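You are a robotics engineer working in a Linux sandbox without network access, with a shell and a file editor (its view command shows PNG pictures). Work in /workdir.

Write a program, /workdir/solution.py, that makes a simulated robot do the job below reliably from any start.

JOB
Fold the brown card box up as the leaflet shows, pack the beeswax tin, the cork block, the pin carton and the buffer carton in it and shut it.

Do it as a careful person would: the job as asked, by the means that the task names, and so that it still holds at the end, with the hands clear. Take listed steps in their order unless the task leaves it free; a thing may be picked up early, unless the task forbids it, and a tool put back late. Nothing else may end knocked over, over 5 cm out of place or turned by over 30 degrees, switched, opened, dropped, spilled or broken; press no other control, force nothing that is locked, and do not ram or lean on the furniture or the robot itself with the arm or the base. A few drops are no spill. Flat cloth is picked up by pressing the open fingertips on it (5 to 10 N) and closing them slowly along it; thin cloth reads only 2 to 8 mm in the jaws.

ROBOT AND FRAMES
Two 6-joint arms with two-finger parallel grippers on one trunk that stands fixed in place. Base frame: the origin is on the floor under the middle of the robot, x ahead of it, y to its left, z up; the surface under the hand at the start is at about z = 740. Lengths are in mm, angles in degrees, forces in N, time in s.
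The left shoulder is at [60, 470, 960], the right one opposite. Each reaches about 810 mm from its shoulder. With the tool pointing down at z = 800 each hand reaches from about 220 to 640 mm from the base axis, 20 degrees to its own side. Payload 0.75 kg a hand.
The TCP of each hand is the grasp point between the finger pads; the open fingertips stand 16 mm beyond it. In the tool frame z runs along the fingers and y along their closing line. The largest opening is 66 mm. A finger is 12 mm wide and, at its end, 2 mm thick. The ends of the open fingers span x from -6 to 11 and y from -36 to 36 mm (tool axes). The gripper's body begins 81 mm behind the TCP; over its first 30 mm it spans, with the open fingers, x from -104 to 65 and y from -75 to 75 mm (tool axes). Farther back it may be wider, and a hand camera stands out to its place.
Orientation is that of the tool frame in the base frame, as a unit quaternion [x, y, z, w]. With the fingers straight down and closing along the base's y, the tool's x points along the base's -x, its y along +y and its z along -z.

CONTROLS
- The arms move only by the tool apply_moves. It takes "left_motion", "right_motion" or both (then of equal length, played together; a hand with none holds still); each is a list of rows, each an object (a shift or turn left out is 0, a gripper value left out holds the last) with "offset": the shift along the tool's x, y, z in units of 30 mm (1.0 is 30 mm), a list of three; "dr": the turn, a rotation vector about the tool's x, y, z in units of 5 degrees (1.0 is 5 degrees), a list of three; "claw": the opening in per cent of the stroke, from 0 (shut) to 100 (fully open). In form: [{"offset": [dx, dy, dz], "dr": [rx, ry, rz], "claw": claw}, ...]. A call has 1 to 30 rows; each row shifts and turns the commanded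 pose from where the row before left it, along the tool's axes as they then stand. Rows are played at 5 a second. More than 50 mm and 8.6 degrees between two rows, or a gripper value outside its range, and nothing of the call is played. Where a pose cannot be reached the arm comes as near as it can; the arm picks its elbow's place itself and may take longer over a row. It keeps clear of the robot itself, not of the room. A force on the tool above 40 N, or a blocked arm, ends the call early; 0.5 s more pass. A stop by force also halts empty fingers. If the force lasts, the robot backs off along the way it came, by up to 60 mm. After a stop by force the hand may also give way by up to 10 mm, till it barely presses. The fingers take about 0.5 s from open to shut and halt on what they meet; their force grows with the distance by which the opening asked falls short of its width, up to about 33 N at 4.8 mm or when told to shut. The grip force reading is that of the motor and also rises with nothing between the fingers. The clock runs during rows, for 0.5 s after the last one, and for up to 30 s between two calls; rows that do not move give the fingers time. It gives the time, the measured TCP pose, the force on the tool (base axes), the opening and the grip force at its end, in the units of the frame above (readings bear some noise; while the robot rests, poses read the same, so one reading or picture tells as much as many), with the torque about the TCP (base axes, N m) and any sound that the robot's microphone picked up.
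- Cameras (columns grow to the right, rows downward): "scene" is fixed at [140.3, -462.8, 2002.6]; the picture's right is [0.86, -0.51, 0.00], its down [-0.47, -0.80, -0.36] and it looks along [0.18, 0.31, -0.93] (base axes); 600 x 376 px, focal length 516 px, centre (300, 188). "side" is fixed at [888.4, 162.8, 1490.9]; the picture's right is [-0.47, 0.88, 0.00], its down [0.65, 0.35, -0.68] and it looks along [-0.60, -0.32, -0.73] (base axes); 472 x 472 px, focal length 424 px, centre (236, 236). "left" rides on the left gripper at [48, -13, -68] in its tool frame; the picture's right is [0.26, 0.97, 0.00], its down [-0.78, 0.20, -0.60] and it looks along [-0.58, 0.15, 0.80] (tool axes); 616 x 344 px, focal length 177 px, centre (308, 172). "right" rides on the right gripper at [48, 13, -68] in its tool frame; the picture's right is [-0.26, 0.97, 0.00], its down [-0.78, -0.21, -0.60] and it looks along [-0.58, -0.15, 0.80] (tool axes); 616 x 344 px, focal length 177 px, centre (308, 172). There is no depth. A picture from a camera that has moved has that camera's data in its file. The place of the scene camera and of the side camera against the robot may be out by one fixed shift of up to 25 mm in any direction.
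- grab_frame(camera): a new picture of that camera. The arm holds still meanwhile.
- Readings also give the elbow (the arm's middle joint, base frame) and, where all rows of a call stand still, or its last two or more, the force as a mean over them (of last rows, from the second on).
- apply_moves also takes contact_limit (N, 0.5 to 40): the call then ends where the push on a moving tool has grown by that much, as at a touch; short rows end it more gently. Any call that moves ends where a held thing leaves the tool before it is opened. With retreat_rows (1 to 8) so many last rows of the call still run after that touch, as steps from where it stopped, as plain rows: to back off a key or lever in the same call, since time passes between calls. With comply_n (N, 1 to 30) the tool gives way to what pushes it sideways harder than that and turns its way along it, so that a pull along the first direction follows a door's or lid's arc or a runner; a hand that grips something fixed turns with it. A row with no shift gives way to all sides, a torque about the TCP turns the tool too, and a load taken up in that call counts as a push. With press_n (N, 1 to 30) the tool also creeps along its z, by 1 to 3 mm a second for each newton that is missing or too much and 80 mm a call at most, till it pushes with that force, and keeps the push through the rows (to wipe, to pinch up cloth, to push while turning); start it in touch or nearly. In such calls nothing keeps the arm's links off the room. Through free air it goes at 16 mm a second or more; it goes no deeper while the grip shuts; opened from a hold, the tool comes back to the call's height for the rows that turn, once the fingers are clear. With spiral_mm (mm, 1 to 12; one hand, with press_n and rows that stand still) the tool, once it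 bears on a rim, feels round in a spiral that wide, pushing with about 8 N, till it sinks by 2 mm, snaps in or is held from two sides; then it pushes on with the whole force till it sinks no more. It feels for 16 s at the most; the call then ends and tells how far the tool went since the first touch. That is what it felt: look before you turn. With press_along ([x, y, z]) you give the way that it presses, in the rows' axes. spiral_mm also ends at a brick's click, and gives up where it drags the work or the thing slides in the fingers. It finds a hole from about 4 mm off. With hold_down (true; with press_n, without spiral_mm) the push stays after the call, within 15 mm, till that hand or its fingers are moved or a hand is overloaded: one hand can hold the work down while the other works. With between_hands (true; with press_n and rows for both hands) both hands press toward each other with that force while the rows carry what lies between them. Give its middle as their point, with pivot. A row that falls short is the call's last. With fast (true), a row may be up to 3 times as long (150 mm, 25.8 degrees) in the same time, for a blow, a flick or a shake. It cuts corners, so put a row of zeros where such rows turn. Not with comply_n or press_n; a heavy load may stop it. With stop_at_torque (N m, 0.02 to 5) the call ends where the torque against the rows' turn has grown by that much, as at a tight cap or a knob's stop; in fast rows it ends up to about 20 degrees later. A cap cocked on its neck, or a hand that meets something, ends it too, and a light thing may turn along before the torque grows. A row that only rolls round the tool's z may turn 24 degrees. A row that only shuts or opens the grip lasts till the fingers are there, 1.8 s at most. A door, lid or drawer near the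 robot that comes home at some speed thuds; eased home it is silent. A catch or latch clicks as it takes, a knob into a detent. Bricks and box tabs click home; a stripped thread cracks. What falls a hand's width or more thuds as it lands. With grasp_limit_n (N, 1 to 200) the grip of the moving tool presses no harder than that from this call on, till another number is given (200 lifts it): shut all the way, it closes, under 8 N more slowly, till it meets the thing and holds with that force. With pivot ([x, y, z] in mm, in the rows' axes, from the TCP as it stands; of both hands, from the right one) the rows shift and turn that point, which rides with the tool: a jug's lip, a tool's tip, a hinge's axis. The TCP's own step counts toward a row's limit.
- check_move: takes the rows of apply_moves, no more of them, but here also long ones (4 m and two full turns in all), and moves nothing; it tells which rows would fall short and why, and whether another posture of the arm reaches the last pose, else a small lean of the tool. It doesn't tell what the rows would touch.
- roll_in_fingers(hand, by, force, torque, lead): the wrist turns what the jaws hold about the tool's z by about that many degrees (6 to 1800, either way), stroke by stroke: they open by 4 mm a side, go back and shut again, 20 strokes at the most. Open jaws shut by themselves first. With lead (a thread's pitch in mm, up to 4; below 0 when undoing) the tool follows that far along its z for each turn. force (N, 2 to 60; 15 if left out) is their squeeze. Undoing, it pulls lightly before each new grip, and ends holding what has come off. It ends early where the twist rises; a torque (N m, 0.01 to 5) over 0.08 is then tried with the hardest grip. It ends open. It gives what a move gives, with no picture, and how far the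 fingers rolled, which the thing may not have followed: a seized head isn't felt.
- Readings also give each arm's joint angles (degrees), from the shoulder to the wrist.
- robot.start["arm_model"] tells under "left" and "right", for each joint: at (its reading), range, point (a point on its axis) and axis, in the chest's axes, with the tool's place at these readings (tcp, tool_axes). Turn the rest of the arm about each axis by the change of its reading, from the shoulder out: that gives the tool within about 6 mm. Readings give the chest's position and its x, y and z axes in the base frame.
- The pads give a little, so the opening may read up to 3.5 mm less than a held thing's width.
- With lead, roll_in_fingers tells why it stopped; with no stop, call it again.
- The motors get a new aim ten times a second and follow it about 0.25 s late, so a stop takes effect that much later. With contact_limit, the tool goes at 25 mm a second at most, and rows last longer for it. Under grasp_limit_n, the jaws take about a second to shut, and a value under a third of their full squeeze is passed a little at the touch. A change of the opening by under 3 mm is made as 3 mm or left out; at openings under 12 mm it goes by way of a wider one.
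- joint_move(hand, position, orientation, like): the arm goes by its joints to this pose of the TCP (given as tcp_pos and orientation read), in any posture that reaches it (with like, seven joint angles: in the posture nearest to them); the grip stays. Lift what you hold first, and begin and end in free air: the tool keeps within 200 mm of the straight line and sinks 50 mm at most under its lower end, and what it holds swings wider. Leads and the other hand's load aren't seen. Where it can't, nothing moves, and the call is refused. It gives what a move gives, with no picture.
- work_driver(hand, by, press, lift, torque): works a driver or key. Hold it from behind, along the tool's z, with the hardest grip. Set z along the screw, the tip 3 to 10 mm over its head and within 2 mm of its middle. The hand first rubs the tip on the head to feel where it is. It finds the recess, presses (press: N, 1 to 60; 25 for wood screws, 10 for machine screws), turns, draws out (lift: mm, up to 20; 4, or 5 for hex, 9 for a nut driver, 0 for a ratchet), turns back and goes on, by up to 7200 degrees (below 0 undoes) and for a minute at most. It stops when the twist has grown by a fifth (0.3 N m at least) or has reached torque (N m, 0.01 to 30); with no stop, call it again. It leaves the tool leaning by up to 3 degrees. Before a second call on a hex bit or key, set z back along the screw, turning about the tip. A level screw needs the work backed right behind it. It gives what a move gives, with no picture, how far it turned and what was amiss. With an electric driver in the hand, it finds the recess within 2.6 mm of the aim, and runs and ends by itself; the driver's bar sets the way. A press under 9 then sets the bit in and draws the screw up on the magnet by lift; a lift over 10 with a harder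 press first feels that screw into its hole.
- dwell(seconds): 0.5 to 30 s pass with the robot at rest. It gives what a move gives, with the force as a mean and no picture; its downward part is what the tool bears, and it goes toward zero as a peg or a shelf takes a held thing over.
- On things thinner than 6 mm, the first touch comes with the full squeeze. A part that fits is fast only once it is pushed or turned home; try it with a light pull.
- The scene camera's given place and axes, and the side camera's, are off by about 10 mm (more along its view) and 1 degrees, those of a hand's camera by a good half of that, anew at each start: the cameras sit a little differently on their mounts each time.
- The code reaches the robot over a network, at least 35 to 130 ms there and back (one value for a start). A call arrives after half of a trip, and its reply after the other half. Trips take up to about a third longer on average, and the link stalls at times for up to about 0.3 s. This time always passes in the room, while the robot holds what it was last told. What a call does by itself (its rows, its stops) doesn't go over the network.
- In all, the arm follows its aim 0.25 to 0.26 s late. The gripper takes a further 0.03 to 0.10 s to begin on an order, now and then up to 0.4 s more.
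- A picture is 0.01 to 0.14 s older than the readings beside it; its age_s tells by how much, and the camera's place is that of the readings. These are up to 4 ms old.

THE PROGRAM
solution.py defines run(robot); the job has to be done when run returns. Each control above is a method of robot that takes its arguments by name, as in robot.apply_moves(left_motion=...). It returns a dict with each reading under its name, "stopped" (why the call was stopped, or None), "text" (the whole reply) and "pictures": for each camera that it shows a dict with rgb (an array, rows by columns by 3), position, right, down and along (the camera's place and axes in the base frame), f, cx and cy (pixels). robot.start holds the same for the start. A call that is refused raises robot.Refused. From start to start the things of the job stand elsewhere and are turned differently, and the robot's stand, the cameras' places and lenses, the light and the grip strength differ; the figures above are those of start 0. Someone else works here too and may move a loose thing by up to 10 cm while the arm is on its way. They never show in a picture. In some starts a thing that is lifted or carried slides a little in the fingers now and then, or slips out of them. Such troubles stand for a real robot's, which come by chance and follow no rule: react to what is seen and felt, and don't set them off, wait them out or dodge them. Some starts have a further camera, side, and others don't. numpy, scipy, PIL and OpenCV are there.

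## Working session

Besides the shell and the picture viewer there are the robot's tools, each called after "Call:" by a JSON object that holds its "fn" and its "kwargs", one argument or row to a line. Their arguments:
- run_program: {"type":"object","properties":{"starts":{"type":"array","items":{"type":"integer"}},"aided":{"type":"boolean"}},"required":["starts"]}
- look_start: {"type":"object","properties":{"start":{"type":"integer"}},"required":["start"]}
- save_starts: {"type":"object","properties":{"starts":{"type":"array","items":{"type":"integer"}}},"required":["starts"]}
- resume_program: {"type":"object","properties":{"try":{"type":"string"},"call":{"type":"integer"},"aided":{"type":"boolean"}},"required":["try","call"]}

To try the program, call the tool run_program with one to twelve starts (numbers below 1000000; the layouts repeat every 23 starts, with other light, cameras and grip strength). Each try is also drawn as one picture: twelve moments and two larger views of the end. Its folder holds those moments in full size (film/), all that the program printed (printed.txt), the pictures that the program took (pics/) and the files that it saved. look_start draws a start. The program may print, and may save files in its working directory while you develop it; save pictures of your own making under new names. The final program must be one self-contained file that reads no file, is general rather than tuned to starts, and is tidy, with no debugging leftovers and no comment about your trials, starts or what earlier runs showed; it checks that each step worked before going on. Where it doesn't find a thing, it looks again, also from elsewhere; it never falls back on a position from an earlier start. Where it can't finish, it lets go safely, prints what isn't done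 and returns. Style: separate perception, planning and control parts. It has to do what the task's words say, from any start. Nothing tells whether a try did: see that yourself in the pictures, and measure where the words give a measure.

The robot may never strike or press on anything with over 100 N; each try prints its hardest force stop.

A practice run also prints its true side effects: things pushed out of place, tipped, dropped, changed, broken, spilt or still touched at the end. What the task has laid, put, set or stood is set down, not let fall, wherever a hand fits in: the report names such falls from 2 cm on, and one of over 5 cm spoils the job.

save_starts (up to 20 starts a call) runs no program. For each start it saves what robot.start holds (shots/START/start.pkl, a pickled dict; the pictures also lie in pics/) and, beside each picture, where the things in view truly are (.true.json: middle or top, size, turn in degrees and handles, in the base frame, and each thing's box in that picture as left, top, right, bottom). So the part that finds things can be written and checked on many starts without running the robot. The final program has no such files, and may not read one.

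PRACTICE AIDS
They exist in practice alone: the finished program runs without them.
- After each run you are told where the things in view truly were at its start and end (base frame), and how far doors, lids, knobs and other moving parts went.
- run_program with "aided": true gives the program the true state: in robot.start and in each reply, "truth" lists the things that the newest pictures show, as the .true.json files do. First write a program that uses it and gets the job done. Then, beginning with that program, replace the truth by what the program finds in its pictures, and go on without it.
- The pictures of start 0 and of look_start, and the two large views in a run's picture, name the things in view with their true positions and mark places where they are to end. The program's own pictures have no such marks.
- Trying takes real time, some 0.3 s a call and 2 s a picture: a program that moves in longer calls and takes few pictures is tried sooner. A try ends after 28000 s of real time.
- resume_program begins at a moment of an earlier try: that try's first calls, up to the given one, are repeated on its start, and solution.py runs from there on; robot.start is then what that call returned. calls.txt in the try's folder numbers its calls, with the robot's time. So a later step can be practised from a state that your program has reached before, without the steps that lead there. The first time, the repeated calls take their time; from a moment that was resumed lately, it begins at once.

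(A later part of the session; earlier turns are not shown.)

```bash
cd /workdir; cat src/p3_control.py src/p4_plan.py dv.py
```

```text
from p2_see import *

# ----------------------------------------------------------------------------
# Control
# ----------------------------------------------------------------------------

STIFFNESS = vec(66, 300, 250, 50, 50, 20)                   # N m / rad
FRICTION = np.radians([0.10, 0.10, 0.42, 0.15, 0.24, 0.17])  # lag of a moving joint
SAG = np.radians([0.0, 0.05, 0.45, 0.0, 0.0, 0.0])          # rest beyond the command
FRICTION_BY_REACH = np.radians([0, 1.55, 0, 0, 0, 0]) / 1000  # more of both for each mm
SAG_BY_REACH = np.radians([0, 2.1, 0, 0, 0, 0]) / 1000


@dataclass
class Goal:
    """Where the middle between the fingertips is to be, and how it is to push."""
    tip: np.ndarray
    rot: np.ndarray
    gap: float = 0.0
    force: np.ndarray = field(default_factory=lambda: np.zeros(3))

    def moved(self, shift):
        return replace(self, tip=self.tip + shift)

    def pushing(self, force):
        return replace(self, force=force * np.ones(3))

    def opened(self, gap):
        return replace(self, gap=gap)

    def toward(self, other, part):
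        swing = rotvec_of(other.rot @ self.rot.T)
        return Goal(self.tip + part * (other.tip - self.tip), spin(part * swing) @ self.rot,
                    self.gap + part * (other.gap - self.gap),
                    self.force + part * (other.force - self.force))


class Arm:
    """One soft arm: turns goals into rows, allowing for sag, friction and give."""

    def __init__(self, hand, reading):
        self.hand = hand
        self.chain = Chain(reading["arm_model"][hand], np.array(reading["chest position"]))
        self.offsets = np.zeros(6)  # true joint angles less those read
        self.sag = SAG.copy()
        self.slip = np.zeros(6)     # the way each joint last moved, -1 to 1
        self.read(reading)
        self.restart()

    def read(self, reading):
        rot = Rotation.from_quat(reading[self.hand + "_orientation"]).as_matrix()
        tip = np.array(reading[self.hand + "_tcp_pos"]) + TIP * rot[:, 2]
        near = np.radians(np.array(reading[self.hand + "_joint angles"])[JOINTS])
        self.q = self.chain.inverse(tip, rot, near)[0]
        self.tip, self.rot = self.pose(self.q)
        self.gap = reading[self.hand + "_grip_width"]
        self.push = -np.array(reading[self.hand + "_wrist_force"])

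    def restart(self):
        """Take the pose as read for the command, as the robot does after a stop."""
        self.command = self.tcp_at(self.q - self.droop(self.q))
        self.adrift = True
        self.aim = self.q.copy()
        self.goal = Goal(self.tip, self.rot, self.gap if self.gap > 3.5 else 0.0)

    def calibrate(self, offsets):
        self.offsets = offsets
        self.tip, self.rot = self.pose(self.q)
        self.goal = Goal(*self.pose(self.aim), self.goal.gap, self.goal.force)

    def pose(self, q):
        return self.chain.forward(q + self.offsets)[:2]

    def tcp_at(self, q):
        tip, rot, _ = self.chain.forward(q)
        return tip - TIP * rot[:, 2], rot

    def joints_for(self, goal, near):
        q, miss = self.chain.inverse(goal.tip, goal.rot, near + self.offsets)
        if miss > 3:
            raise Failed(f"the {self.hand} hand cannot reach {np.round(goal.tip)}")
        return q - self.offsets

    def glide(self, *goals):
        """Goals along straight lines in the joints, through the given ones."""
        path, q, gap = [], self.aim, self.goal.gap
        for goal in goals:
            end = self.joints_for(goal, self.chain.rest)
            count = int(np.degrees(np.abs(end - q).max()) / 6) + 1
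            for part in np.arange(1, count + 1) / count:
                path.append(Goal(*self.pose(q + part * (end - q)), gap + part * (goal.gap - gap)))
            q, gap = end, goal.gap
        return path

    def steps(self, goal, step, swing):
        angle = np.degrees(np.linalg.norm(rotvec_of(goal.rot @ self.goal.rot.T)))
        return int(np.ceil(max(np.linalg.norm(goal.tip - self.goal.tip) / step, angle / swing,
                               np.linalg.norm(goal.force - self.goal.force) / 6, 1e-3)))

    def command_for(self, goal):
        """Command that brings the arm on to a goal close to the last one."""
        q = self.joints_for(goal, self.aim)
        lever = self.chain.forward(q)[2][:3].T / 1000 / STIFFNESS[:, None]
        motion = q - self.aim + 0.3 * lever @ (goal.force - self.goal.force)
        self.slip = np.clip(self.slip + motion / np.radians(0.08), -1, 1)
        self.aim, self.goal = q, goal
        lag = (FRICTION + self.reach(q) * FRICTION_BY_REACH) * self.slip
        return self.tcp_at(q - self.droop(q) + lag + lever @ goal.force)

    def reach(self, q):
        """Lever of the gripper's weight about the shoulder."""
        _, rot, jac = self.chain.forward(q)
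        return abs(jac[2, 1] - np.cross(jac[3:, 1], 130 * rot[:, 2])[2])

    def droop(self, q):
        return self.sag + self.reach(q) * SAG_BY_REACH

    def way_to(self, command):
        """Shift and turn, in the units of a row, from the last command to this one."""
        position, rot = self.command
        return (rot.T @ (command[0] - position) / 30,
                np.degrees(rotvec_of(rot.T @ command[1])) / 5)

    def row(self, command, part, gap):
        """A row that goes the given part of the way to a command."""
        offset, swing = (np.round(part * v, 2) for v in self.way_to(command))
        position, rot = self.command
        self.command = position + rot @ offset * 30, rot @ spin(np.radians(swing * 5))
        return {"offset": offset.tolist(), "dr": swing.tolist(),
                "claw": float(np.clip(100 * gap / STROKE, 0, 100))}

    def adopt(self):
        """Make the place where the tip has come to bear its goal."""
        self.goal = replace(self.goal, tip=self.tip)
        self.aim = self.joints_for(self.goal, self.aim)
        return self.goal

    def learn_sag(self):
        """In free air, whatever is left of the miss is sag."""
        self.sag += 0.6 * (self.q - self.aim)


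class Rig:
    """Both arms and the cameras. Paths are goals, or lists of them, by hand."""

    def __init__(self, robot):
        self.robot = robot
        self.reading = robot.start
        self.arms = {hand: Arm(hand, robot.start) for hand in HANDS}
        self.clicks = 0

    def __getitem__(self, hand):
        return self.arms[hand]

    def take(self, reading):
        self.reading = reading
        self.clicks += sum(line.count("click") for line in reading["text"].split("\n") if "heard" in line)
        for arm in self.arms.values():
            arm.read(reading)

    def shot(self, camera):
        picture = self.robot.grab_frame(camera=camera)["pictures"][camera]
        if camera in HANDS:
            return Shot(camera, picture, self[camera].chain, self[camera].q)
        return Shot(camera, picture)

    def wait(self, seconds):
        self.take(self.robot.dwell(seconds=seconds))

    def anchor(self, hand):
        """In free air, make the robot's command a known one again."""
        arm = self[hand]
        command = arm.tcp_at(arm.aim - arm.droop(arm.aim) + arm.sag - SAG)
        try:
            self.take(self.robot.joint_move(
                hand=hand, position=command[0].tolist(),
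                orientation=Rotation.from_matrix(command[1]).as_quat().tolist(),
                like=np.insert(np.degrees(arm.aim), 2, 0.0).tolist()))
        except self.robot.Refused:
            return
        arm.command, arm.sag, arm.adrift = command, SAG.copy(), False

    def move(self, paths, step=35.0, swing=6.5, rest=0, carrying=False, **options):
        """Play paths in rows of at most so many mm and degrees, and rest for some rows."""
        paths = {h: p if isinstance(p, list) else [p] for h, p in paths.items()}
        stages = [{hand: path[min(i, len(path) - 1)] for hand, path in paths.items()}
                  for i in range(max(map(len, paths.values())))]
        for _ in range(5):
            held = {hand: arm.goal for hand, arm in self.arms.items() if arm.goal.force.any()}
            left, why = self.play(stages, step, swing, rest, options)
            if not left:
                return
            if carrying or "left the tool" not in why:
                break
            stages = [{**held, **stage} for stage in left]
        raise Failed(why)

    def play(self, stages, step, swing, rest, options):
        """Gives the stages that a stop has left unplayed, and its reason."""
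        rows, stage_of_row = {hand: [] for hand in stages[0]}, []
        arms = {hand: copy.copy(self[hand]) for hand in rows}
        for i, ends in enumerate(stages + rest * stages[-1:]):
            starts = {hand: arms[hand].goal for hand in ends}
            count = max(arms[hand].steps(end, step, swing) for hand, end in ends.items())
            for k in range(1, count + 1):
                added = add_rows(rows, arms, {h: starts[h].toward(ends[h], k / count) for h in ends})
                stage_of_row += added * [min(i, len(stages) - 1)]
        for hand, arm in arms.items():
            vars(self[hand]).update(vars(arm))
        for i in range(0, len(stage_of_row), 30):
            self.take(self.robot.apply_moves(**{hand + "_motion": rows[hand][i:i + 30] for hand in rows}, **options))
            text = self.reading["text"]
            if self.reading["stopped"] or "out of reach" in text:
                for arm in self.arms.values():
                    arm.restart()
                row = re.search(r"row (\d+)", text)
                return (stages[stage_of_row[i + (int(row[1]) - 1 if row else 0)]:],
                        self.reading["stopped"] or "a pose was out of reach")
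        return [], None

    def place(self, paths, within=2.5, **options):
        """Move through free air and settle on the last goal."""
        self.move(paths, **options)
        for last in (False, False, True):
            for hand in paths:
                self[hand].learn_sag()
            paths = {h: self[h].goal for h in paths if np.linalg.norm(self[h].tip - self[h].goal.tip) > within}
            if last or not paths:
                break
            self.move(paths)

    def travel(self, goals, **options):
        """Glide through free air; a hand's goal may be a list of goals to pass."""
        self.place({hand: self[hand].glide(*(goal if isinstance(goal, list) else [goal]))
                    for hand, goal in goals.items()}, **{"within": 8.0, **options})


def add_rows(rows, arms, goals):
    """Add as many rows as it takes to command the goals."""
    ends = {hand: arms[hand].command_for(goal) for hand, goal in goals.items()}
    longest = max(np.linalg.norm(v) for hand in goals for v in arms[hand].way_to(ends[hand]))
    count = int(longest / 1.6) + 1
    for left in range(count, 0, -1):
        for hand, end in ends.items():
            rows[hand].append(arms[hand].row(end, 1 / left, goals[hand].gap))
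    return count
from p3_control import *

# ----------------------------------------------------------------------------
# Planning: poses and places. A place is an x, a y and a heading on the table.
# ----------------------------------------------------------------------------

USUAL_SITE = vec(340, -40, 0)


def tool(lean_x, lean_y, closing):
    """Tool axes for fingers that point down, but by some degrees toward +X and +Y."""
    z = unit([np.tan(np.radians(lean_x)), np.tan(np.radians(lean_y)), -1])
    y = unit(closing - z * (z @ closing))
    return np.column_stack([np.cross(y, z), y, z])


def goal_at(place, point, rot, gap=0.0, force=(0, 0, 0), finger=None):
    """A goal given in the frame of a place. With finger, the tip on that side is at the point."""
    frame, point = turn(EZ, place[2]), np.array(point, float)
    if finger is not None:
        point -= np.sign(rot[:, 1] @ finger) * gap / 2 * rot[:, 1]
    return Goal(vec(place[0], place[1], TABLE) + frame @ point, frame @ rot, gap, frame @ np.array(force, float))


def ray(degrees, level=EX):
    """The direction that is so many degrees up from a level one."""
    return cosd(degrees) * level + sind(degrees) * EZ


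def sweep(start, end, step):
    """Values after the start, up to the end, at most a step apart."""
    return np.linspace(start, end, int(abs(end - start) / step) + 2)[1:]


def both(function):
    return {hand: function(hand) for hand in HANDS}


class Room:
    """Where the flat blank can lie without touching anything else on the table."""

    def __init__(self, obstacles):
        self.tree = cKDTree(np.vstack([obstacles[:, :2], [(2000, 0)]]))
        self.outline = np.vstack([np.linspace(start, end, 6) for _, start, end, _ in CUTS])
        self.finger_spots = np.array([(0, 172), (0, -172)])

    def clearance(self, place, points):
        return self.tree.query(points @ turn(EZ, place[2])[:2, :2].T + place[:2])[0].min()

    def site(self):
        """The place for the work: within easy reach, and with room for the fingers."""
        def cost(place):
            tight = max(14 - self.clearance(place, self.outline), 0)
            cramped = max(14 - self.clearance(place, self.finger_spots), 0)
            return tight ** 2 + cramped ** 2 + np.sum(((place - USUAL_SITE) / vec(3, 20, 2)) ** 2)
        return min(map(np.array, itertools.product(range(328, 341, 3), range(-130, 31, 5), range(-6, 7, 2))), key=cost)

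    def way(self, start, end):
        """Places to slide the blank through."""
        def through(middle):
            return np.vstack([np.linspace(start, middle, 5)[1:], np.linspace(middle, end, 5)[1:]])

        def cost(detour):
            places = through((start + end) / 2 + detour)
            return (sum(max(12 - self.clearance(place, self.outline), 0) ** 2 for place in places)
                    + np.sum((detour / vec(20, 20, 8)) ** 2))
        detours = map(np.array, itertools.product((-20, 0, 20), (-30, -15, 0, 15, 30), (-8, 0, 8)))
        return through((start + end) / 2 + min(detours, key=cost))


# ----------------------------------------------------------------------------
# Planning: looking
# ----------------------------------------------------------------------------

GOOD_FIT = 0.45


class Lookout:
    """Takes the hands where they see well, and keeps the belief up to date."""

    def __init__(self, rig):
        self.rig = rig
        self.belief = first_belief()

    @property
    def place(self):
        return self.belief["box"]

    def angle(self, crease):
        return self.belief[crease][0]

    def accept(self, fit):
        self.belief = fit.belief
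        for hand in HANDS:
            self.rig[hand].calibrate(np.radians(self.belief[hand + " joints"]))

    def park(self):
        """Take both arms out of the scene camera's view."""
        self.rig.travel(both(lambda h: Goal(vec(260, SIGN[h] * 680, 1000),
                                            turn(EZ, SIGN[h] * 35) @ tool(0, 0, EY), STROKE)), within=30)

    def hover(self):
        """Take both hands to where their cameras see the whole box."""
        x = self.place[0] + (120 if self.belief.root == "lid" else 20)
        middle = (np.clip(x, 320, 440), np.clip(self.place[1], -130, 30), 0)
        self.rig.travel(both(lambda h: goal_at(middle, (0, SIGN[h] * 140, 175),
                                               tool(0, -15 * SIGN[h], SIGN[h] * EX), STROKE)))
        for hand in HANDS:
            if self.rig[hand].adrift:
                self.rig.anchor(hand)

    def hand_shots(self):
        return [self.rig.shot(hand) for hand in HANDS]

    def expecting(self, outcome, drift):
        """The belief after an outcome: a place, a root panel or angles of creases."""
        belief = self.belief.shifted()
        belief.loosen("box", drift)
        for name in CREASES:
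            belief.loosen(name, 0.7 if self.angle(name) < 8 else 3.0)
        for name, value in outcome.items():
            if name == "root":
                belief.root = value
            else:
                belief.set(name, value, drift if name == "box" else min(3 + value / 6, 7))
        return belief

    def survey(self, *outcomes, drift=(4, 4, 2)):
        """Find the box again, and which of some outcomes a step has had."""
        priors = [self.expecting(outcome, drift) for outcome in outcomes or [{}]]
        self.belief = priors[0]
        self.hover()
        shots = self.hand_shots()
        fit = best_fit(priors, shots, ["box"])
        if fit.match.support()[0] < GOOD_FIT:
            fit = self.search(priors, shots)
        self.accept(fit)

    def search(self, priors, shots):
        """Look for the box far round where it was expected."""
        def widely(shots):
            return max((find_box(prior, shots, prior["box"], (100, 100, 24)) for prior in priors),
                       key=lambda fit: fit.worth)
        fit = widely(shots)
        if fit.match.support()[0] < GOOD_FIT:
            self.park()
            self.belief = widely([self.rig.shot("scene")]).belief
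            self.hover()
            fit = fit_edges(self.expecting({}, (6, 6, 2)), self.hand_shots(), ["box"])
        if fit.match.support()[0] < GOOD_FIT - 0.04:
            raise Failed("the box cannot be made out")
        return fit

    def first_look(self):
        """Find the blank and what stands round it, and where each camera sees its fingertips."""
        self.park()
        scene = self.rig.shot("scene")
        self.accept(find_box(self.belief, [scene], (330, -70, 0), (100, 100, 36)))
        self.hover()
        shots = self.hand_shots()
        self.mind_fingers(shots)
        self.accept(fit_edges(self.expecting({}, (1, 1, 0.5)), shots, ["box"], tries=1500))
        self.scene = scene

    def mind_fingers(self, shots):
        for shot in shots:
            self.belief.measure(shot.finger_corners, shot.find_finger_corners(self.belief), 2.0)

    def calibrate(self):
        """Look at the blank in the postures of the work, to learn the arms' true angles."""
        for x, lean_x, lean_y in ((0, 0, 12), (-15, -40, 0), (30, 35, 0)):
            self.rig.travel(both(lambda h: goal_at(self.place, (x, SIGN[h] * 115, 75),
                                                   tool(lean_x, -SIGN[h] * lean_y, EY), STROKE)))
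            shots = self.hand_shots()
            if lean_x <= 0:
                self.mind_fingers(shots)
            fit = fit_edges(self.belief, shots, ["box"], tries=1000)
            if fit.match.support()[0] >= GOOD_FIT:
                self.accept(fit)


# ----------------------------------------------------------------------------
# Planning: the steps of the job
# ----------------------------------------------------------------------------

SETTING_TIME = 30       # that a fold is held, so that the card takes a set


class Job:
    def __init__(self, robot):
        self.rig = Rig(robot)
        self.eyes = Lookout(self.rig)
        self.site = USUAL_SITE

    def goal(self, *args, **options):
        return goal_at(self.eyes.place, *args, **options)

    def along(self, *vector):
        return turn(EZ, self.eyes.place[2]) @ np.ravel(vector)

    def lift(self, *hands, height=90):
        """Stop pushing and go straight up."""
        goals = {hand: self.rig[hand].goal.pushing(0) for hand in hands}
        self.rig.move({h: [g, g.moved(max(TABLE + height - g.tip[2], 0) * EZ)] for h, g in goals.items()})

    def hold_down(self, hand, x, y, newtons, meanwhile):
        """Press the box on the table with shut fingertips, while the other hand gets ready."""
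        spot = self.goal((x, SIGN[hand] * y, CARD), tool(0, -22 * SIGN[hand], EY))
        self.rig.travel({hand: spot.moved(85 * EZ), OTHER[hand]: meanwhile})
        self.rig.place({hand: spot.moved(8 * EZ)}, within=4)
        self.rig.move({hand: [spot, spot.pushing(-newtons * EZ)]}, step=4)

    def get_ready(self):
        self.eyes.first_look()
        self.room = Room(obstacles(self.eyes.scene.view(self.eyes.belief)))
        self.site = self.room.site()

    def slide_blank(self):
        """Press on the blank with both hands and slide it to the site."""
        places = [self.eyes.place, *self.room.way(self.eyes.place, self.site)]

        def spot(hand, place):
            return goal_at(place, (70, SIGN[hand] * 85, CARD), tool(0, -18 * SIGN[hand], EY))

        def path(hand):
            spots = [spot(hand, place) for place in places]
            return [b.pushing(3 * unit(b.tip - a.tip) - 9 * EZ) for a, b in zip(spots, spots[1:])]

        self.rig.travel(both(lambda h: spot(h, places[0]).moved(60 * EZ)))
        self.rig.place(both(lambda h: spot(h, places[0]).moved(14 * EZ)), within=4)
        self.rig.move(both(lambda h: spot(h, places[0]).pushing(-9 * EZ)), step=4)
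        self.rig.move(both(path), step=10, swing=3)
        self.lift(*HANDS)
        self.eyes.survey({"box": self.site}, {}, drift=(7, 7, 3))

    def fold_up(self, hand, name, x, peak):
        """Fold a panel that lies flat on the table up and over, with the face of one finger."""
        rig, arm, holder = self.rig, self.rig[hand], OTHER[hand]
        out, hinge = SIGN[hand] * EY, vec(x, PANELS[name].hinge[1], CARD / 2)
        length = np.abs(PANELS[name].outline[:, 1]).max() - abs(hinge[1])

        def at(angle, radius, force=(0, 0, 0)):
            lean = np.interp(angle, [50, 100], [10, 28])
            point = hinge + radius * ray(angle, out) - CARD / 2 * ray(angle + 90, out)
            return self.goal(point, tool(0, -SIGN[hand] * lean, EY), STROKE, force, finger=out)

        def lifting(angle):
            bend = np.interp(angle, [0, 8, 45, 90, 170], [0, 110, 150, 150, 170]) / length
            squeeze = np.interp(angle, [0, 12, 30, 60, 75], [13, 13, 8, 2, 0])
            radius = length - np.interp(angle, [55, 80], [0, 9])
            return at(angle, radius, bend * ray(angle + 90, out) - squeeze * ray(angle, out))

        self.hold_down(holder, x, 45, 25, at(0, length + 8).moved(70 * EZ))
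        holding = rig[holder].goal
        rig.place({hand: at(0, length + 8).moved(7 * EZ)})
        rig.move({hand: at(0, length + 8, -5 * EZ)}, step=3)
        rig.move({hand: at(0, length, -5 * EZ - 3 * out)}, step=2)
        rig.move({hand: at(0, length, -3 * EZ - 13 * out), holder: holding.pushing(holding.force + self.along(5 * out))})
        miss = (arm.tip - arm.goal.tip) * [1, 1, 0]
        rig.move({hand: [lifting(a).moved(miss) for a in sweep(0, 12, 4)]}, step=3)
        rig.move({hand: [lifting(a).moved(miss) for a in sweep(12, 30, 6)]}, step=4)
        if (arm.goal.tip - arm.tip) @ self.along(out) < 14:
            rig.move({hand: [lifting(a).moved(miss) for a in sweep(30, 90, 8)], holder: holding}, step=6)
            rig.move({hand: [lifting(a).moved(miss) for a in sweep(90, peak, 8)]}, step=6)
            rig.wait(SETTING_TIME)
            rig.move({hand: [at(a, length - 9) for a in sweep(peak, 60, 20)]}, step=12)
        self.lift(hand, holder)

    def fold_side(self, hand):
        name = hand + " side"
        self.fold_up(hand, name, 0, 127)
        self.eyes.survey({name: 78}, {name: 25}, {name: 2})

    def steps(self):
        angle = self.eyes.angle
        yield "find the blank", self.get_ready, None
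        yield "slide the blank", self.slide_blank, lambda: (np.abs(self.eyes.place - self.site) < (7, 10, 3)).all()
        yield "calibrate", self.eyes.calibrate, None
        for hand in HANDS:
            yield f"fold the {hand} side up", partial(self.fold_side, hand), lambda: angle(hand + " side") > 65

    def attempt(self, name, action, done):
        if done is None:
            return action()
        for _ in range(4):
            if done():
                return
            action()
        if not done():
            raise Failed(f"could not {name}")
"""development harness: logs every call"""
import sys,pickle,os,inspect,glob,traceback,time
sys.path.insert(0,'/workdir/src')
from p4_plan import *
import p4_plan
np.set_printoptions(precision=1,suppress=True,linewidth=200)
SHORT={'left side':'LS','right side':'RS','left front ear':'LFE','right front ear':'RFE','left back ear':'LBE','right back ear':'RBE','front wall':'FW','wall top':'WT','inner wall':'IW','back wall':'BW','lid':'LID','flap':'FLAP','left wing':'LW','right wing':'RW'}
TN={n:'brown card box '+n.replace(' wing',' lid wing').replace('flap','lid flap') for n in CREASES}
_log=open('log.txt','w')
def log(*a):
    _log.write(' '.join(str(x) for x in a)+'\n'); _log.flush()
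def f(v,n=0): return '('+','.join('%.*f'%(n,x) for x in v).replace('-0,','0,')+')'
def trueplace(T):
    b=T.get('brown card box')
    if not b: return None
    if b['tilt']>20 and TN['back wall'] in T:
        t=T[TN['back wall']]; y=-unit(vec(*t['axis'][:2],0)); x=np.cross(y,EZ); return vec(*(vec(*t['pivot'][:2])-61.5*x[:2]),np.degrees(np.arctan2(x[1],x[0])))
    return vec(*b['centre'][:2],wrap(b['yaw']+90,180))
class Spy:
    def __init__(s,robot,n0=0):
        s.r=robot; s.start=dict(robot.start); s.Refused=robot.Refused; s.n=n0; s.T={}; s.job=None; s.old={}; s.npic=0
        if 'arm_model' not in s.start: s.start['arm_model']=pickle.load(open('/workdir/shots/0/start.pkl','rb'))['arm_model']
        s.upd(s.start)
    def upd(s,r): s.T.update({t['name']:t for t in r.get('truth',[])})
    def state(s):
        new={}; b=s.T.get('brown card box')
        if b: new['box']='%.0f,%.0f,%.0f'%tuple(trueplace(s.T))+('/t%g'%b['tilt'] if b['tilt'] else '')
        for k,v in SHORT.items():
            if TN[k] in s.T: new[v]=round(s.T[TN[k]]['now'])
        for k in ITEMS:
            if k in s.T: t=s.T[k]; new[k.split()[0]]='%g,%g,%g/y%g'%(*t['centre'],t['yaw'])+('/t%g'%t['tilt'] if t['tilt'] else '')
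        ch={k:v for k,v in new.items() if (abs(s.old.get(k,0)-v)>1 if isinstance(v,int) else s.old.get(k)!=v)}
        s.old.update(ch); return ' '.join('%s=%s'%kv for kv in ch.items())
    def __getattr__(s,name):
        fn=getattr(s.r,name)
        def call(**kw):
            fr=[x for x in inspect.stack(0) if x.filename.endswith('p4_plan.py')]; tag='%s:%d'%(fr[0].function[:9],fr[0].lineno) if fr else ''
            try: r=fn(**kw)
            except s.Refused as e: log('REFUSED',tag,str(e)[:150]); raise
            s.n+=1; s.upd(r); o='#%d %s'%(s.n,tag)
            open('text.txt','a').write('#%d %s\n'%(s.n,r['text']))
            if name=='grab_frame': o+=' pic '+kw['camera']
            else:
                pl=s.job.eyes.place; B=turn(EZ,-pl[2]); c=vec(pl[0],pl[1],740)
                for h in HANDS:
                    if h+'_motion' in kw or kw.get('hand')==h:
                        a=copy.copy(s.job.rig[h]); a.read(r)
                        o+=' %s%s e%s P%s%s'%(h[0].upper(),f(B@(a.tip-c),1),f(B@(a.tip-a.goal.tip),1),f(B@a.push),'' if a.gap>64.5 or a.gap<.5 else ' w%.1f'%a.gap)
                o+=' '+' '.join(l for l in r['text'].split('\n') if l and not l.startswith(('left_','right_','left joints','right joints','time','chest','stops so','stopped')))[:200]
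            log(o,'|',s.state(),(r['stopped'] or '')[:160])
            return r
        return call
def develop(robot,resume=None,upto=None,extra=None):
    """resume=(run folder prefix, call number)"""
    spy=Spy(robot,resume[1] if resume else 0); job=Job(spy); spy.job=job; snaps={}; first=0; fits=[]
    if resume:
        first,arms,eyes,rest,T=pickle.loads(pickle.load(open(glob.glob('/workdir/runs/%s*/snap.pkl'%resume[0])[0],'rb'))[resume[1]])
        job.rig.arms=arms; vars(job.eyes).update(eyes); vars(job).update(rest); spy.T={**T,**spy.T}; job.rig.take(robot.start)
    accept=Lookout.accept; shot=Rig.shot; shots=[]
    def shot2(self,camera):
        x=shot(self,camera); g=x.given; shots.append(dict(n=spy.n,cam=camera,q=x.q,T=dict(spy.T),pic=dict(rgb=g.rgb,position=g.position,right=g.axes[:,0],down=g.axes[:,1],along=g.axes[:,2],f=g.f,cx=g.centre[0]+.5,cy=g.centre[1]+.5))); return x
    def accept2(self,fit):
        accept(self,fit); b=self.belief; tp=trueplace(spy.T)
        log('  FIT %.0f %.2f %.0f'%(fit.worth,*fit.match.support()),b.root,f(b['box']),'' if tp is None else 'off'+f(b['box']-tp,1),' '.join('%s=%.0f(%+.0f)'%(v,b[k][0],b[k][0]-spy.T.get(TN[k],{}).get('now',0)) for k,v in SHORT.items() if abs(b[k][0])>4 or abs(spy.T.get(TN[k],{}).get('now',0))>4),
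            ' '.join('%s%s'%(k.split()[0],f(b[k]-np.r_[spy.T[k]['centre'][:2],b[k][2]-wrap(b[k][2]-spy.T[k]['yaw'],180),spy.T[k]['centre'][2]+9],1)) for k in ITEMS if k in fit.match.parts and k in spy.T))
        fits.append((spy.n,b))
    Lookout.accept=accept2; Rig.shot=shot2; t0=time.time()
    try:
        for i,(name,action,done) in enumerate(job.steps()):
            if i<first: continue
            snaps[spy.n]=pickle.dumps((i,job.rig.arms,{k:v for k,v in vars(job.eyes).items() if k!='rig'},{k:v for k,v in vars(job).items() if k not in('rig','eyes')},spy.T))
            log('==',i,name,'@',spy.n,'t=%.0f real=%.0f'%(job.rig.reading['time'],time.time()-t0),f(job.site) if i==1 else '')
            if upto is not None and i>=upto: break
            job.attempt(name,action,done)
        else: log('== DONE @',spy.n)
        if extra: extra(job)
    except Failed as e: log('== FAILED',e)
    except Exception: log('== CRASH',traceback.format_exc())
    finally: pickle.dump(snaps,open('snap.pkl','wb')); pickle.dump((shots,fits),open('shots.pkl','wb'))
```

```bash
cd /workdir; ./L 069_start13 1 | cut -c1-230
```

```text
== 1 slide the blank @ 9 t=20 real=12 (340,-80,0)
#10 slide_bla:229 L(70.6,86.6,61.4) e(0.6,1.6,-1.6) P(0,1,-1) R(68.1,-84.4,61.6) e(-1.9,0.6,-1.4) P(4,0,-1)  |  
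#11 slide_bla:230 L(70.2,84.7,16.6) e(0.2,-0.3,-0.4) P(0,1,-1) R(70.3,-84.7,17.4) e(0.3,0.3,0.4) P(-1,0,-1)  |  
#12 slide_bla:231 L(70.6,89.4,2.2) e(0.6,4.4,-0.8) P(-2,-7,-18) R(66.7,-85.1,2.9) e(-3.3,-0.1,-0.1) P(7,1,-20)  |  
#13 slide_bla:232 L(154.0,77.4,2.3) e(-6.0,0.8,-0.7) P(5,-5,-11) R(79.2,-82.0,2.9) e(4.0,-11.4,-0.1) P(6,6,-13)  | box=342,-102,11 pin=289,-378,758/y73 buffer=370,-395,758/y84 
#14 lift:204 L(156.8,76.8,91.5) e(-3.3,0.2,1.5) P(0,1,2) R(75.4,-73.5,89.8) e(0.2,-2.8,-0.2) P(0,1,3)  | box=343,-102,11 
  FIT 113 0.66 302 base (341,-98,10) off(-2.3,4.2,-0.9)  
#18 slide_bla:229 L(70.1,84.3,62.2) e(0.1,-0.7,-0.8) P(2,-5,-0) R(70.6,-83.9,61.8) e(0.6,1.1,-1.2) P(4,1,-2)  |  
#19 slide_bla:230 L(69.1,86.0,15.8) e(-0.9,1.0,-1.2) P(0,0,-1) R(70.0,-84.7,17.6) e(0.0,0.3,0.6) P(-1,-1,-1)  |  
#20 slide_bla:231 L(68.4,88.3,2.3) e(-1.6,3.3,-0.7) P(1,-6,-16) R(67.4,-87.4,3.3) e(-2.6,-2.4,0.3) P(5,4,-20)  |  
#21 slide_bla:232 L(84.6,90.4,2.4) e(-1.6,1.2,-0.6) P(0,4,-5) R(57.0,-82.9,4.0) e(0.5,-4.7,1.0) P(-2,4,-6)  | box=345,-91,4 
#22 lift:204 L(85.1,88.4,89.8) e(-1.1,-0.8,-0.2) P(1,1,3) R(55.4,-79.8,90.5) e(-1.1,-1.5,0.5) P(0,0,3)  | box=346,-89,4 
  FIT 136 0.67 325 base (343,-85,3) off(-2.7,3.8,-0.9)  
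#26 slide_bla:229 L(69.8,83.8,64.2) e(-0.2,-1.2,1.2) P(3,-4,-1) R(70.4,-85.0,62.6) e(0.4,-0.0,-0.4) P(3,2,-1)  |  
#27 slide_bla:230 L(70.1,84.2,15.7) e(0.1,-0.8,-1.3) P(0,0,-2) R(70.0,-84.6,17.3) e(-0.0,0.4,0.3) P(-1,0,-1)  |  
#28 slide_bla:231 L(67.9,88.5,2.1) e(-2.1,3.5,-0.9) P(2,-4,-14) R(67.1,-86.7,3.9) e(-2.9,-1.7,0.9) P(4,3,-19)  |  
#29 slide_bla:232 L(68.6,88.2,2.3) e(-2.8,1.7,-0.7) P(8,-4,-14) R(64.6,-87.5,4.2) e(2.2,-4.2,1.2) P(-8,0,-6)  | box=345,-89,3 
#30 lift:204 L(73.8,85.6,91.1) e(2.3,-0.9,1.1) P(-1,0,2) R(63.6,-85.4,89.9) e(1.2,-2.1,-0.1) P(0,1,4)  | box=345,-88,3 
  FIT 136 0.67 329 base (343,-84,2) off(-1.7,4.2,-1.1)  
== 2 calibrate @ 33 t=67 real=40 
#34 calibrate:172 L(1.2,114.8,74.1) e(1.2,-0.2,-0.9) P(-1,1,-2) R(-0.3,-115.7,72.5) e(-0.3,-0.7,-2.5) P(1,0,-1)  |  
  FIT 86 0.64 224 base (343,-84,2) off(-1.9,3.9,-0.9)  
#37 calibrate:172 L(-14.4,114.4,75.8) e(0.6,-0.6,0.8) P(5,-5,-1) R(-14.8,-115.3,74.5) e(0.2,-0.3,-0.5) P(5,3,-1)  |  
  FIT 99 0.57 315 base (342,-86,3) off(-3.1,2.1,-0.3)  
#40 calibrate:172 L(29.7,116.3,74.1) e(-0.3,1.3,-0.9) P(-2,5,3) R(31.2,-114.7,75.0) e(1.2,0.3,-0.0) P(-2,-3,2)  |  
  FIT 80 0.66 198 base (342,-86,3) off(-3.5,1.6,-0.1)  
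== 3 fold the left side up @ 42 t=79 real=48 
#43 hold_down:209 L(0.2,124.8,77.0) e(0.2,-0.4,1.3) P(-2,2,2) R(-2.0,-45.1,87.7) e(-2.0,-0.1,-0.3) P(3,1,0)  |  
#44 hold_down:210 R(0.0,-46.4,11.6) e(0.0,-1.4,0.6) P(-1,-1,-2)  |  
#45 hold_down:211 R(0.7,-48.3,2.6) e(0.7,-3.3,-0.4) P(0,1,-33)  |  
#46 fold_up:255 L(-0.8,126.9,12.8) e(-0.8,1.7,0.0) P(0,-1,-1)  |  
#47 fold_up:256 L(-1.6,128.1,5.1) e(-1.6,2.9,-0.6) P(2,-4,-12)  |  
#48 fold_up:257 L(0.4,124.2,4.4) e(0.4,7.0,-1.4) P(5,-14,-14)  |  
#49 fold_up:258 L(-0.0,115.0,5.8) e(-0.0,-2.2,0.1) P(2,-19,-2) R(0.8,-49.0,2.6) e(0.8,-4.0,-0.4) P(3,12,-30)  | box=346,-89,3 
#50 fold_up:260 L(0.4,114.9,8.1) e(0.4,0.5,-6.6) P(1,-20,4)  | LS=3 
#51 fold_up:261 L(0.4,113.4,18.5) e(0.4,3.4,-9.1) P(1,-13,4)  | LS=18 
#52 fold_up:263 L(-0.2,69.2,57.6) e(-0.2,-6.6,8.3) P(-3,2,-4) R(1.2,-49.0,2.6) e(1.2,-4.0,-0.4) P(1,4,-34)  | LS=99 
#53 fold_up:264 L(-7.8,53.1,43.8) e(-7.8,-2.7,-1.4) P(2,-3,-2)  | LS=50 
#54 fold_up:265  |  
#55 fold_up:266 L(-1.4,91.6,36.2) e(-1.4,-1.2,-1.9) P(3,-4,0)  |  
#56 lift:204 L(-0.4,92.1,89.3) e(-0.4,-0.7,-0.7) P(-1,1,3) R(1.9,-45.5,90.4) e(1.9,-0.5,0.4) P(0,1,2)  | box=347,-88,3 
  FIT 128 0.64 330 base (342,-86,3) off(-4.5,1.8,-0.3) LS=68(+19) 
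== 4 fold the right side up @ 59 t=136 real=78 
#60 hold_down:209 L(0.0,43.7,87.8) e(0.0,-1.3,-0.2) P(2,-3,-1) R(1.5,-126.3,75.6) e(1.5,-1.1,-0.2) P(-1,0,-2)  |  
#61 hold_down:210 L(-0.7,45.0,12.6) e(-0.7,-0.0,1.6) P(0,0,-1)  |  
#62 hold_down:211 L(-1.1,45.5,1.6) e(-1.1,0.5,-1.4) P(-3,8,-26)  | box=346,-87,3 
#63 fold_up:255 R(2.1,-124.0,14.6) e(2.1,1.2,1.9) P(-1,0,-2)  |  
#64 fold_up:255 R(0.7,-123.9,12.6) e(0.7,1.3,-0.1) P(-1,-1,-1)  |  
#65 fold_up:256 R(-2.6,-126.8,5.4) e(-2.6,-1.6,-0.3) P(3,3,-16)  |  
#66 fold_up:257 R(-1.3,-126.5,4.9) e(-1.3,-9.3,-0.8) P(7,12,-14)  |  
#67 fold_up:258 L(-1.2,46.9,1.6) e(-1.2,1.9,-1.4) P(0,-9,-26) R(-1.5,-115.1,7.0) e(-1.5,2.1,1.2) P(2,16,-1)  | box=346,-86,3 
#68 fold_up:260 R(-1.0,-114.7,11.7) e(0.5,-0.3,-3.0) P(-1,14,4)  | RS=7 
#69 fold_up:261 R(-10.4,-93.0,28.6) e(-8.9,17.0,1.0) P(0,1,3)  | RS=0 
#70 lift:204 L(-0.4,46.1,88.5) e(-0.4,1.1,-1.5) P(0,1,2) R(-1.8,-111.2,89.3) e(-0.3,-1.2,-0.7) P(0,0,4)  | box=347,-87,3 
  FIT 128 0.64 329 base (343,-86,3) off(-4.3,1.2,-0.2) LS=68(+19) 
#74 hold_down:209 L(1.2,44.3,87.2) e(1.2,-0.7,-0.8) P(2,-4,-1) R(1.4,-125.5,76.4) e(1.4,-0.3,0.6) P(-1,0,-2)  |  
#75 hold_down:210 L(-1.9,46.1,10.0) e(-1.9,1.1,-1.0) P(0,1,-1)  |  
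#76 hold_down:211 L(-2.5,47.7,1.8) e(-2.5,2.7,-1.2) P(-3,7,-24)  | box=346,-87,3 
#77 fold_up:255 R(-2.5,-124.9,12.0) e(-2.5,0.3,-0.8) P(0,0,-2)  |  
#78 fold_up:255 R(-2.1,-124.5,10.8) e(-2.1,0.8,-1.9) P(1,0,-1)  |  
#79 fold_up:255 R(-2.2,-127.1,10.4) e(-2.2,-1.9,-2.4) P(2,1,-1)  |  
#80 fold_up:256 R(-2.8,-126.9,5.5) e(-2.8,-1.7,-0.2) P(4,2,-9)  |  
#81 fold_up:257 R(-0.1,-116.4,5.7) e(-0.1,0.8,-0.0) P(3,5,-4)  |  
#82 fold_up:258 L(-2.2,48.5,1.7) e(-2.2,3.5,-1.3) P(1,-10,-28) R(1.2,-115.4,5.8) e(1.2,1.8,0.1) P(1,17,1)  | box=347,-86,3 
#83 fold_up:260 R(1.5,-115.0,12.1) e(0.3,-0.2,-2.7) P(3,16,4)  | RS=9 
#84 fold_up:261 R(1.6,-110.9,26.3) e(0.4,-0.6,-1.3) P(2,10,3)  | RS=28 
#85 fold_up:263 L(-2.3,49.1,1.7) e(-2.3,4.1,-1.3) P(-1,2,-26) R(1.2,-68.2,54.8) e(-0.1,7.9,5.5) P(-4,-2,2)  | box=347,-85,3 RS=10 
#86 fold_up:264 R(-0.5,-50.0,47.3) e(-1.7,6.1,2.1) P(3,2,-1)  |  
#87 fold_up:265  |  
#88 fold_up:266 R(2.4,-90.7,41.6) e(2.4,2.1,3.4) P(3,2,-2)  |  
#89 lift:204 L(2.6,44.8,90.0) e(2.6,-0.2,-0.0) P(-1,2,2) R(2.0,-92.6,93.3) e(2.0,0.2,3.3) P(0,0,2)  | box=348,-86,3 
  FIT 131 0.65 329 base (343,-85,3) off(-4.5,1.0,0.3) LS=68(+19) RS=13(+3) 
#93 hold_down:209 L(0.9,42.9,87.8) e(0.9,-2.1,-0.2) P(2,-5,-1) R(2.2,-124.0,77.0) e(2.2,1.2,1.3) P(-1,0,-1)  |  
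#94 hold_down:210 L(-2.0,45.2,11.4) e(-2.0,0.2,0.4) P(0,0,-1)  |  
#95 hold_down:211 L(-2.3,46.4,1.4) e(-2.3,1.4,-1.6) P(-3,8,-24)  | box=347,-85,3 
#96 fold_up:255 R(0.1,-123.3,14.6) e(0.1,1.9,1.8) P(-1,-1,-2)  |  
#97 fold_up:255 R(-0.5,-123.6,12.5) e(-0.5,1.6,-0.3) P(0,0,-2)  |  
#98 fold_up:256 R(-1.8,-127.1,5.7) e(-1.8,-1.9,-0.0) P(1,2,-11)  |  
#99 fold_up:257 R(-0.3,-126.9,5.3) e(-0.3,-9.7,-0.4) P(9,11,-16)  | box=347,-84,3 
#100 fold_up:258 L(-2.4,46.9,1.7) e(-2.4,1.9,-1.3) P(0,-9,-27) R(-1.1,-112.9,7.9) e(-1.1,4.3,2.2) P(3,15,-2)  |  
#101 fold_up:260 R(-1.0,-111.4,14.7) e(0.1,0.9,-0.0) P(1,14,2)  | RS=20 
#102 fold_up:261 R(-1.1,-105.7,26.2) e(-0.0,2.1,-1.3) P(0,7,3)  | RS=37 
#103 fold_up:263 L(-2.4,47.2,1.6) e(-2.4,2.2,-1.4) P(-1,6,-28) R(-1.0,-74.5,49.5) e(0.1,-0.9,0.2) P(-4,0,2)  | RS=92 
#104 fold_up:264 R(-1.5,-56.2,45.4) e(-0.4,-2.5,0.2) P(2,4,-2)  | RS=126 
#105 fold_up:265  | box=347,-82,3 RS=130 
#106 fold_up:266 R(0.8,-94.3,37.5) e(0.8,-1.5,-0.6) P(3,1,-1)  | RS=77 
#107 lift:204 L(2.8,46.1,90.9) e(2.8,1.1,0.9) P(-2,0,2) R(0.9,-94.6,88.5) e(0.9,-1.8,-1.5) P(0,0,2)  | box=348,-83,3 
  FIT 124 0.63 325 base (344,-83,4) off(-4.3,0.3,0.5) LS=69(+20) RS=79(+2) 
== DONE @ 110
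```

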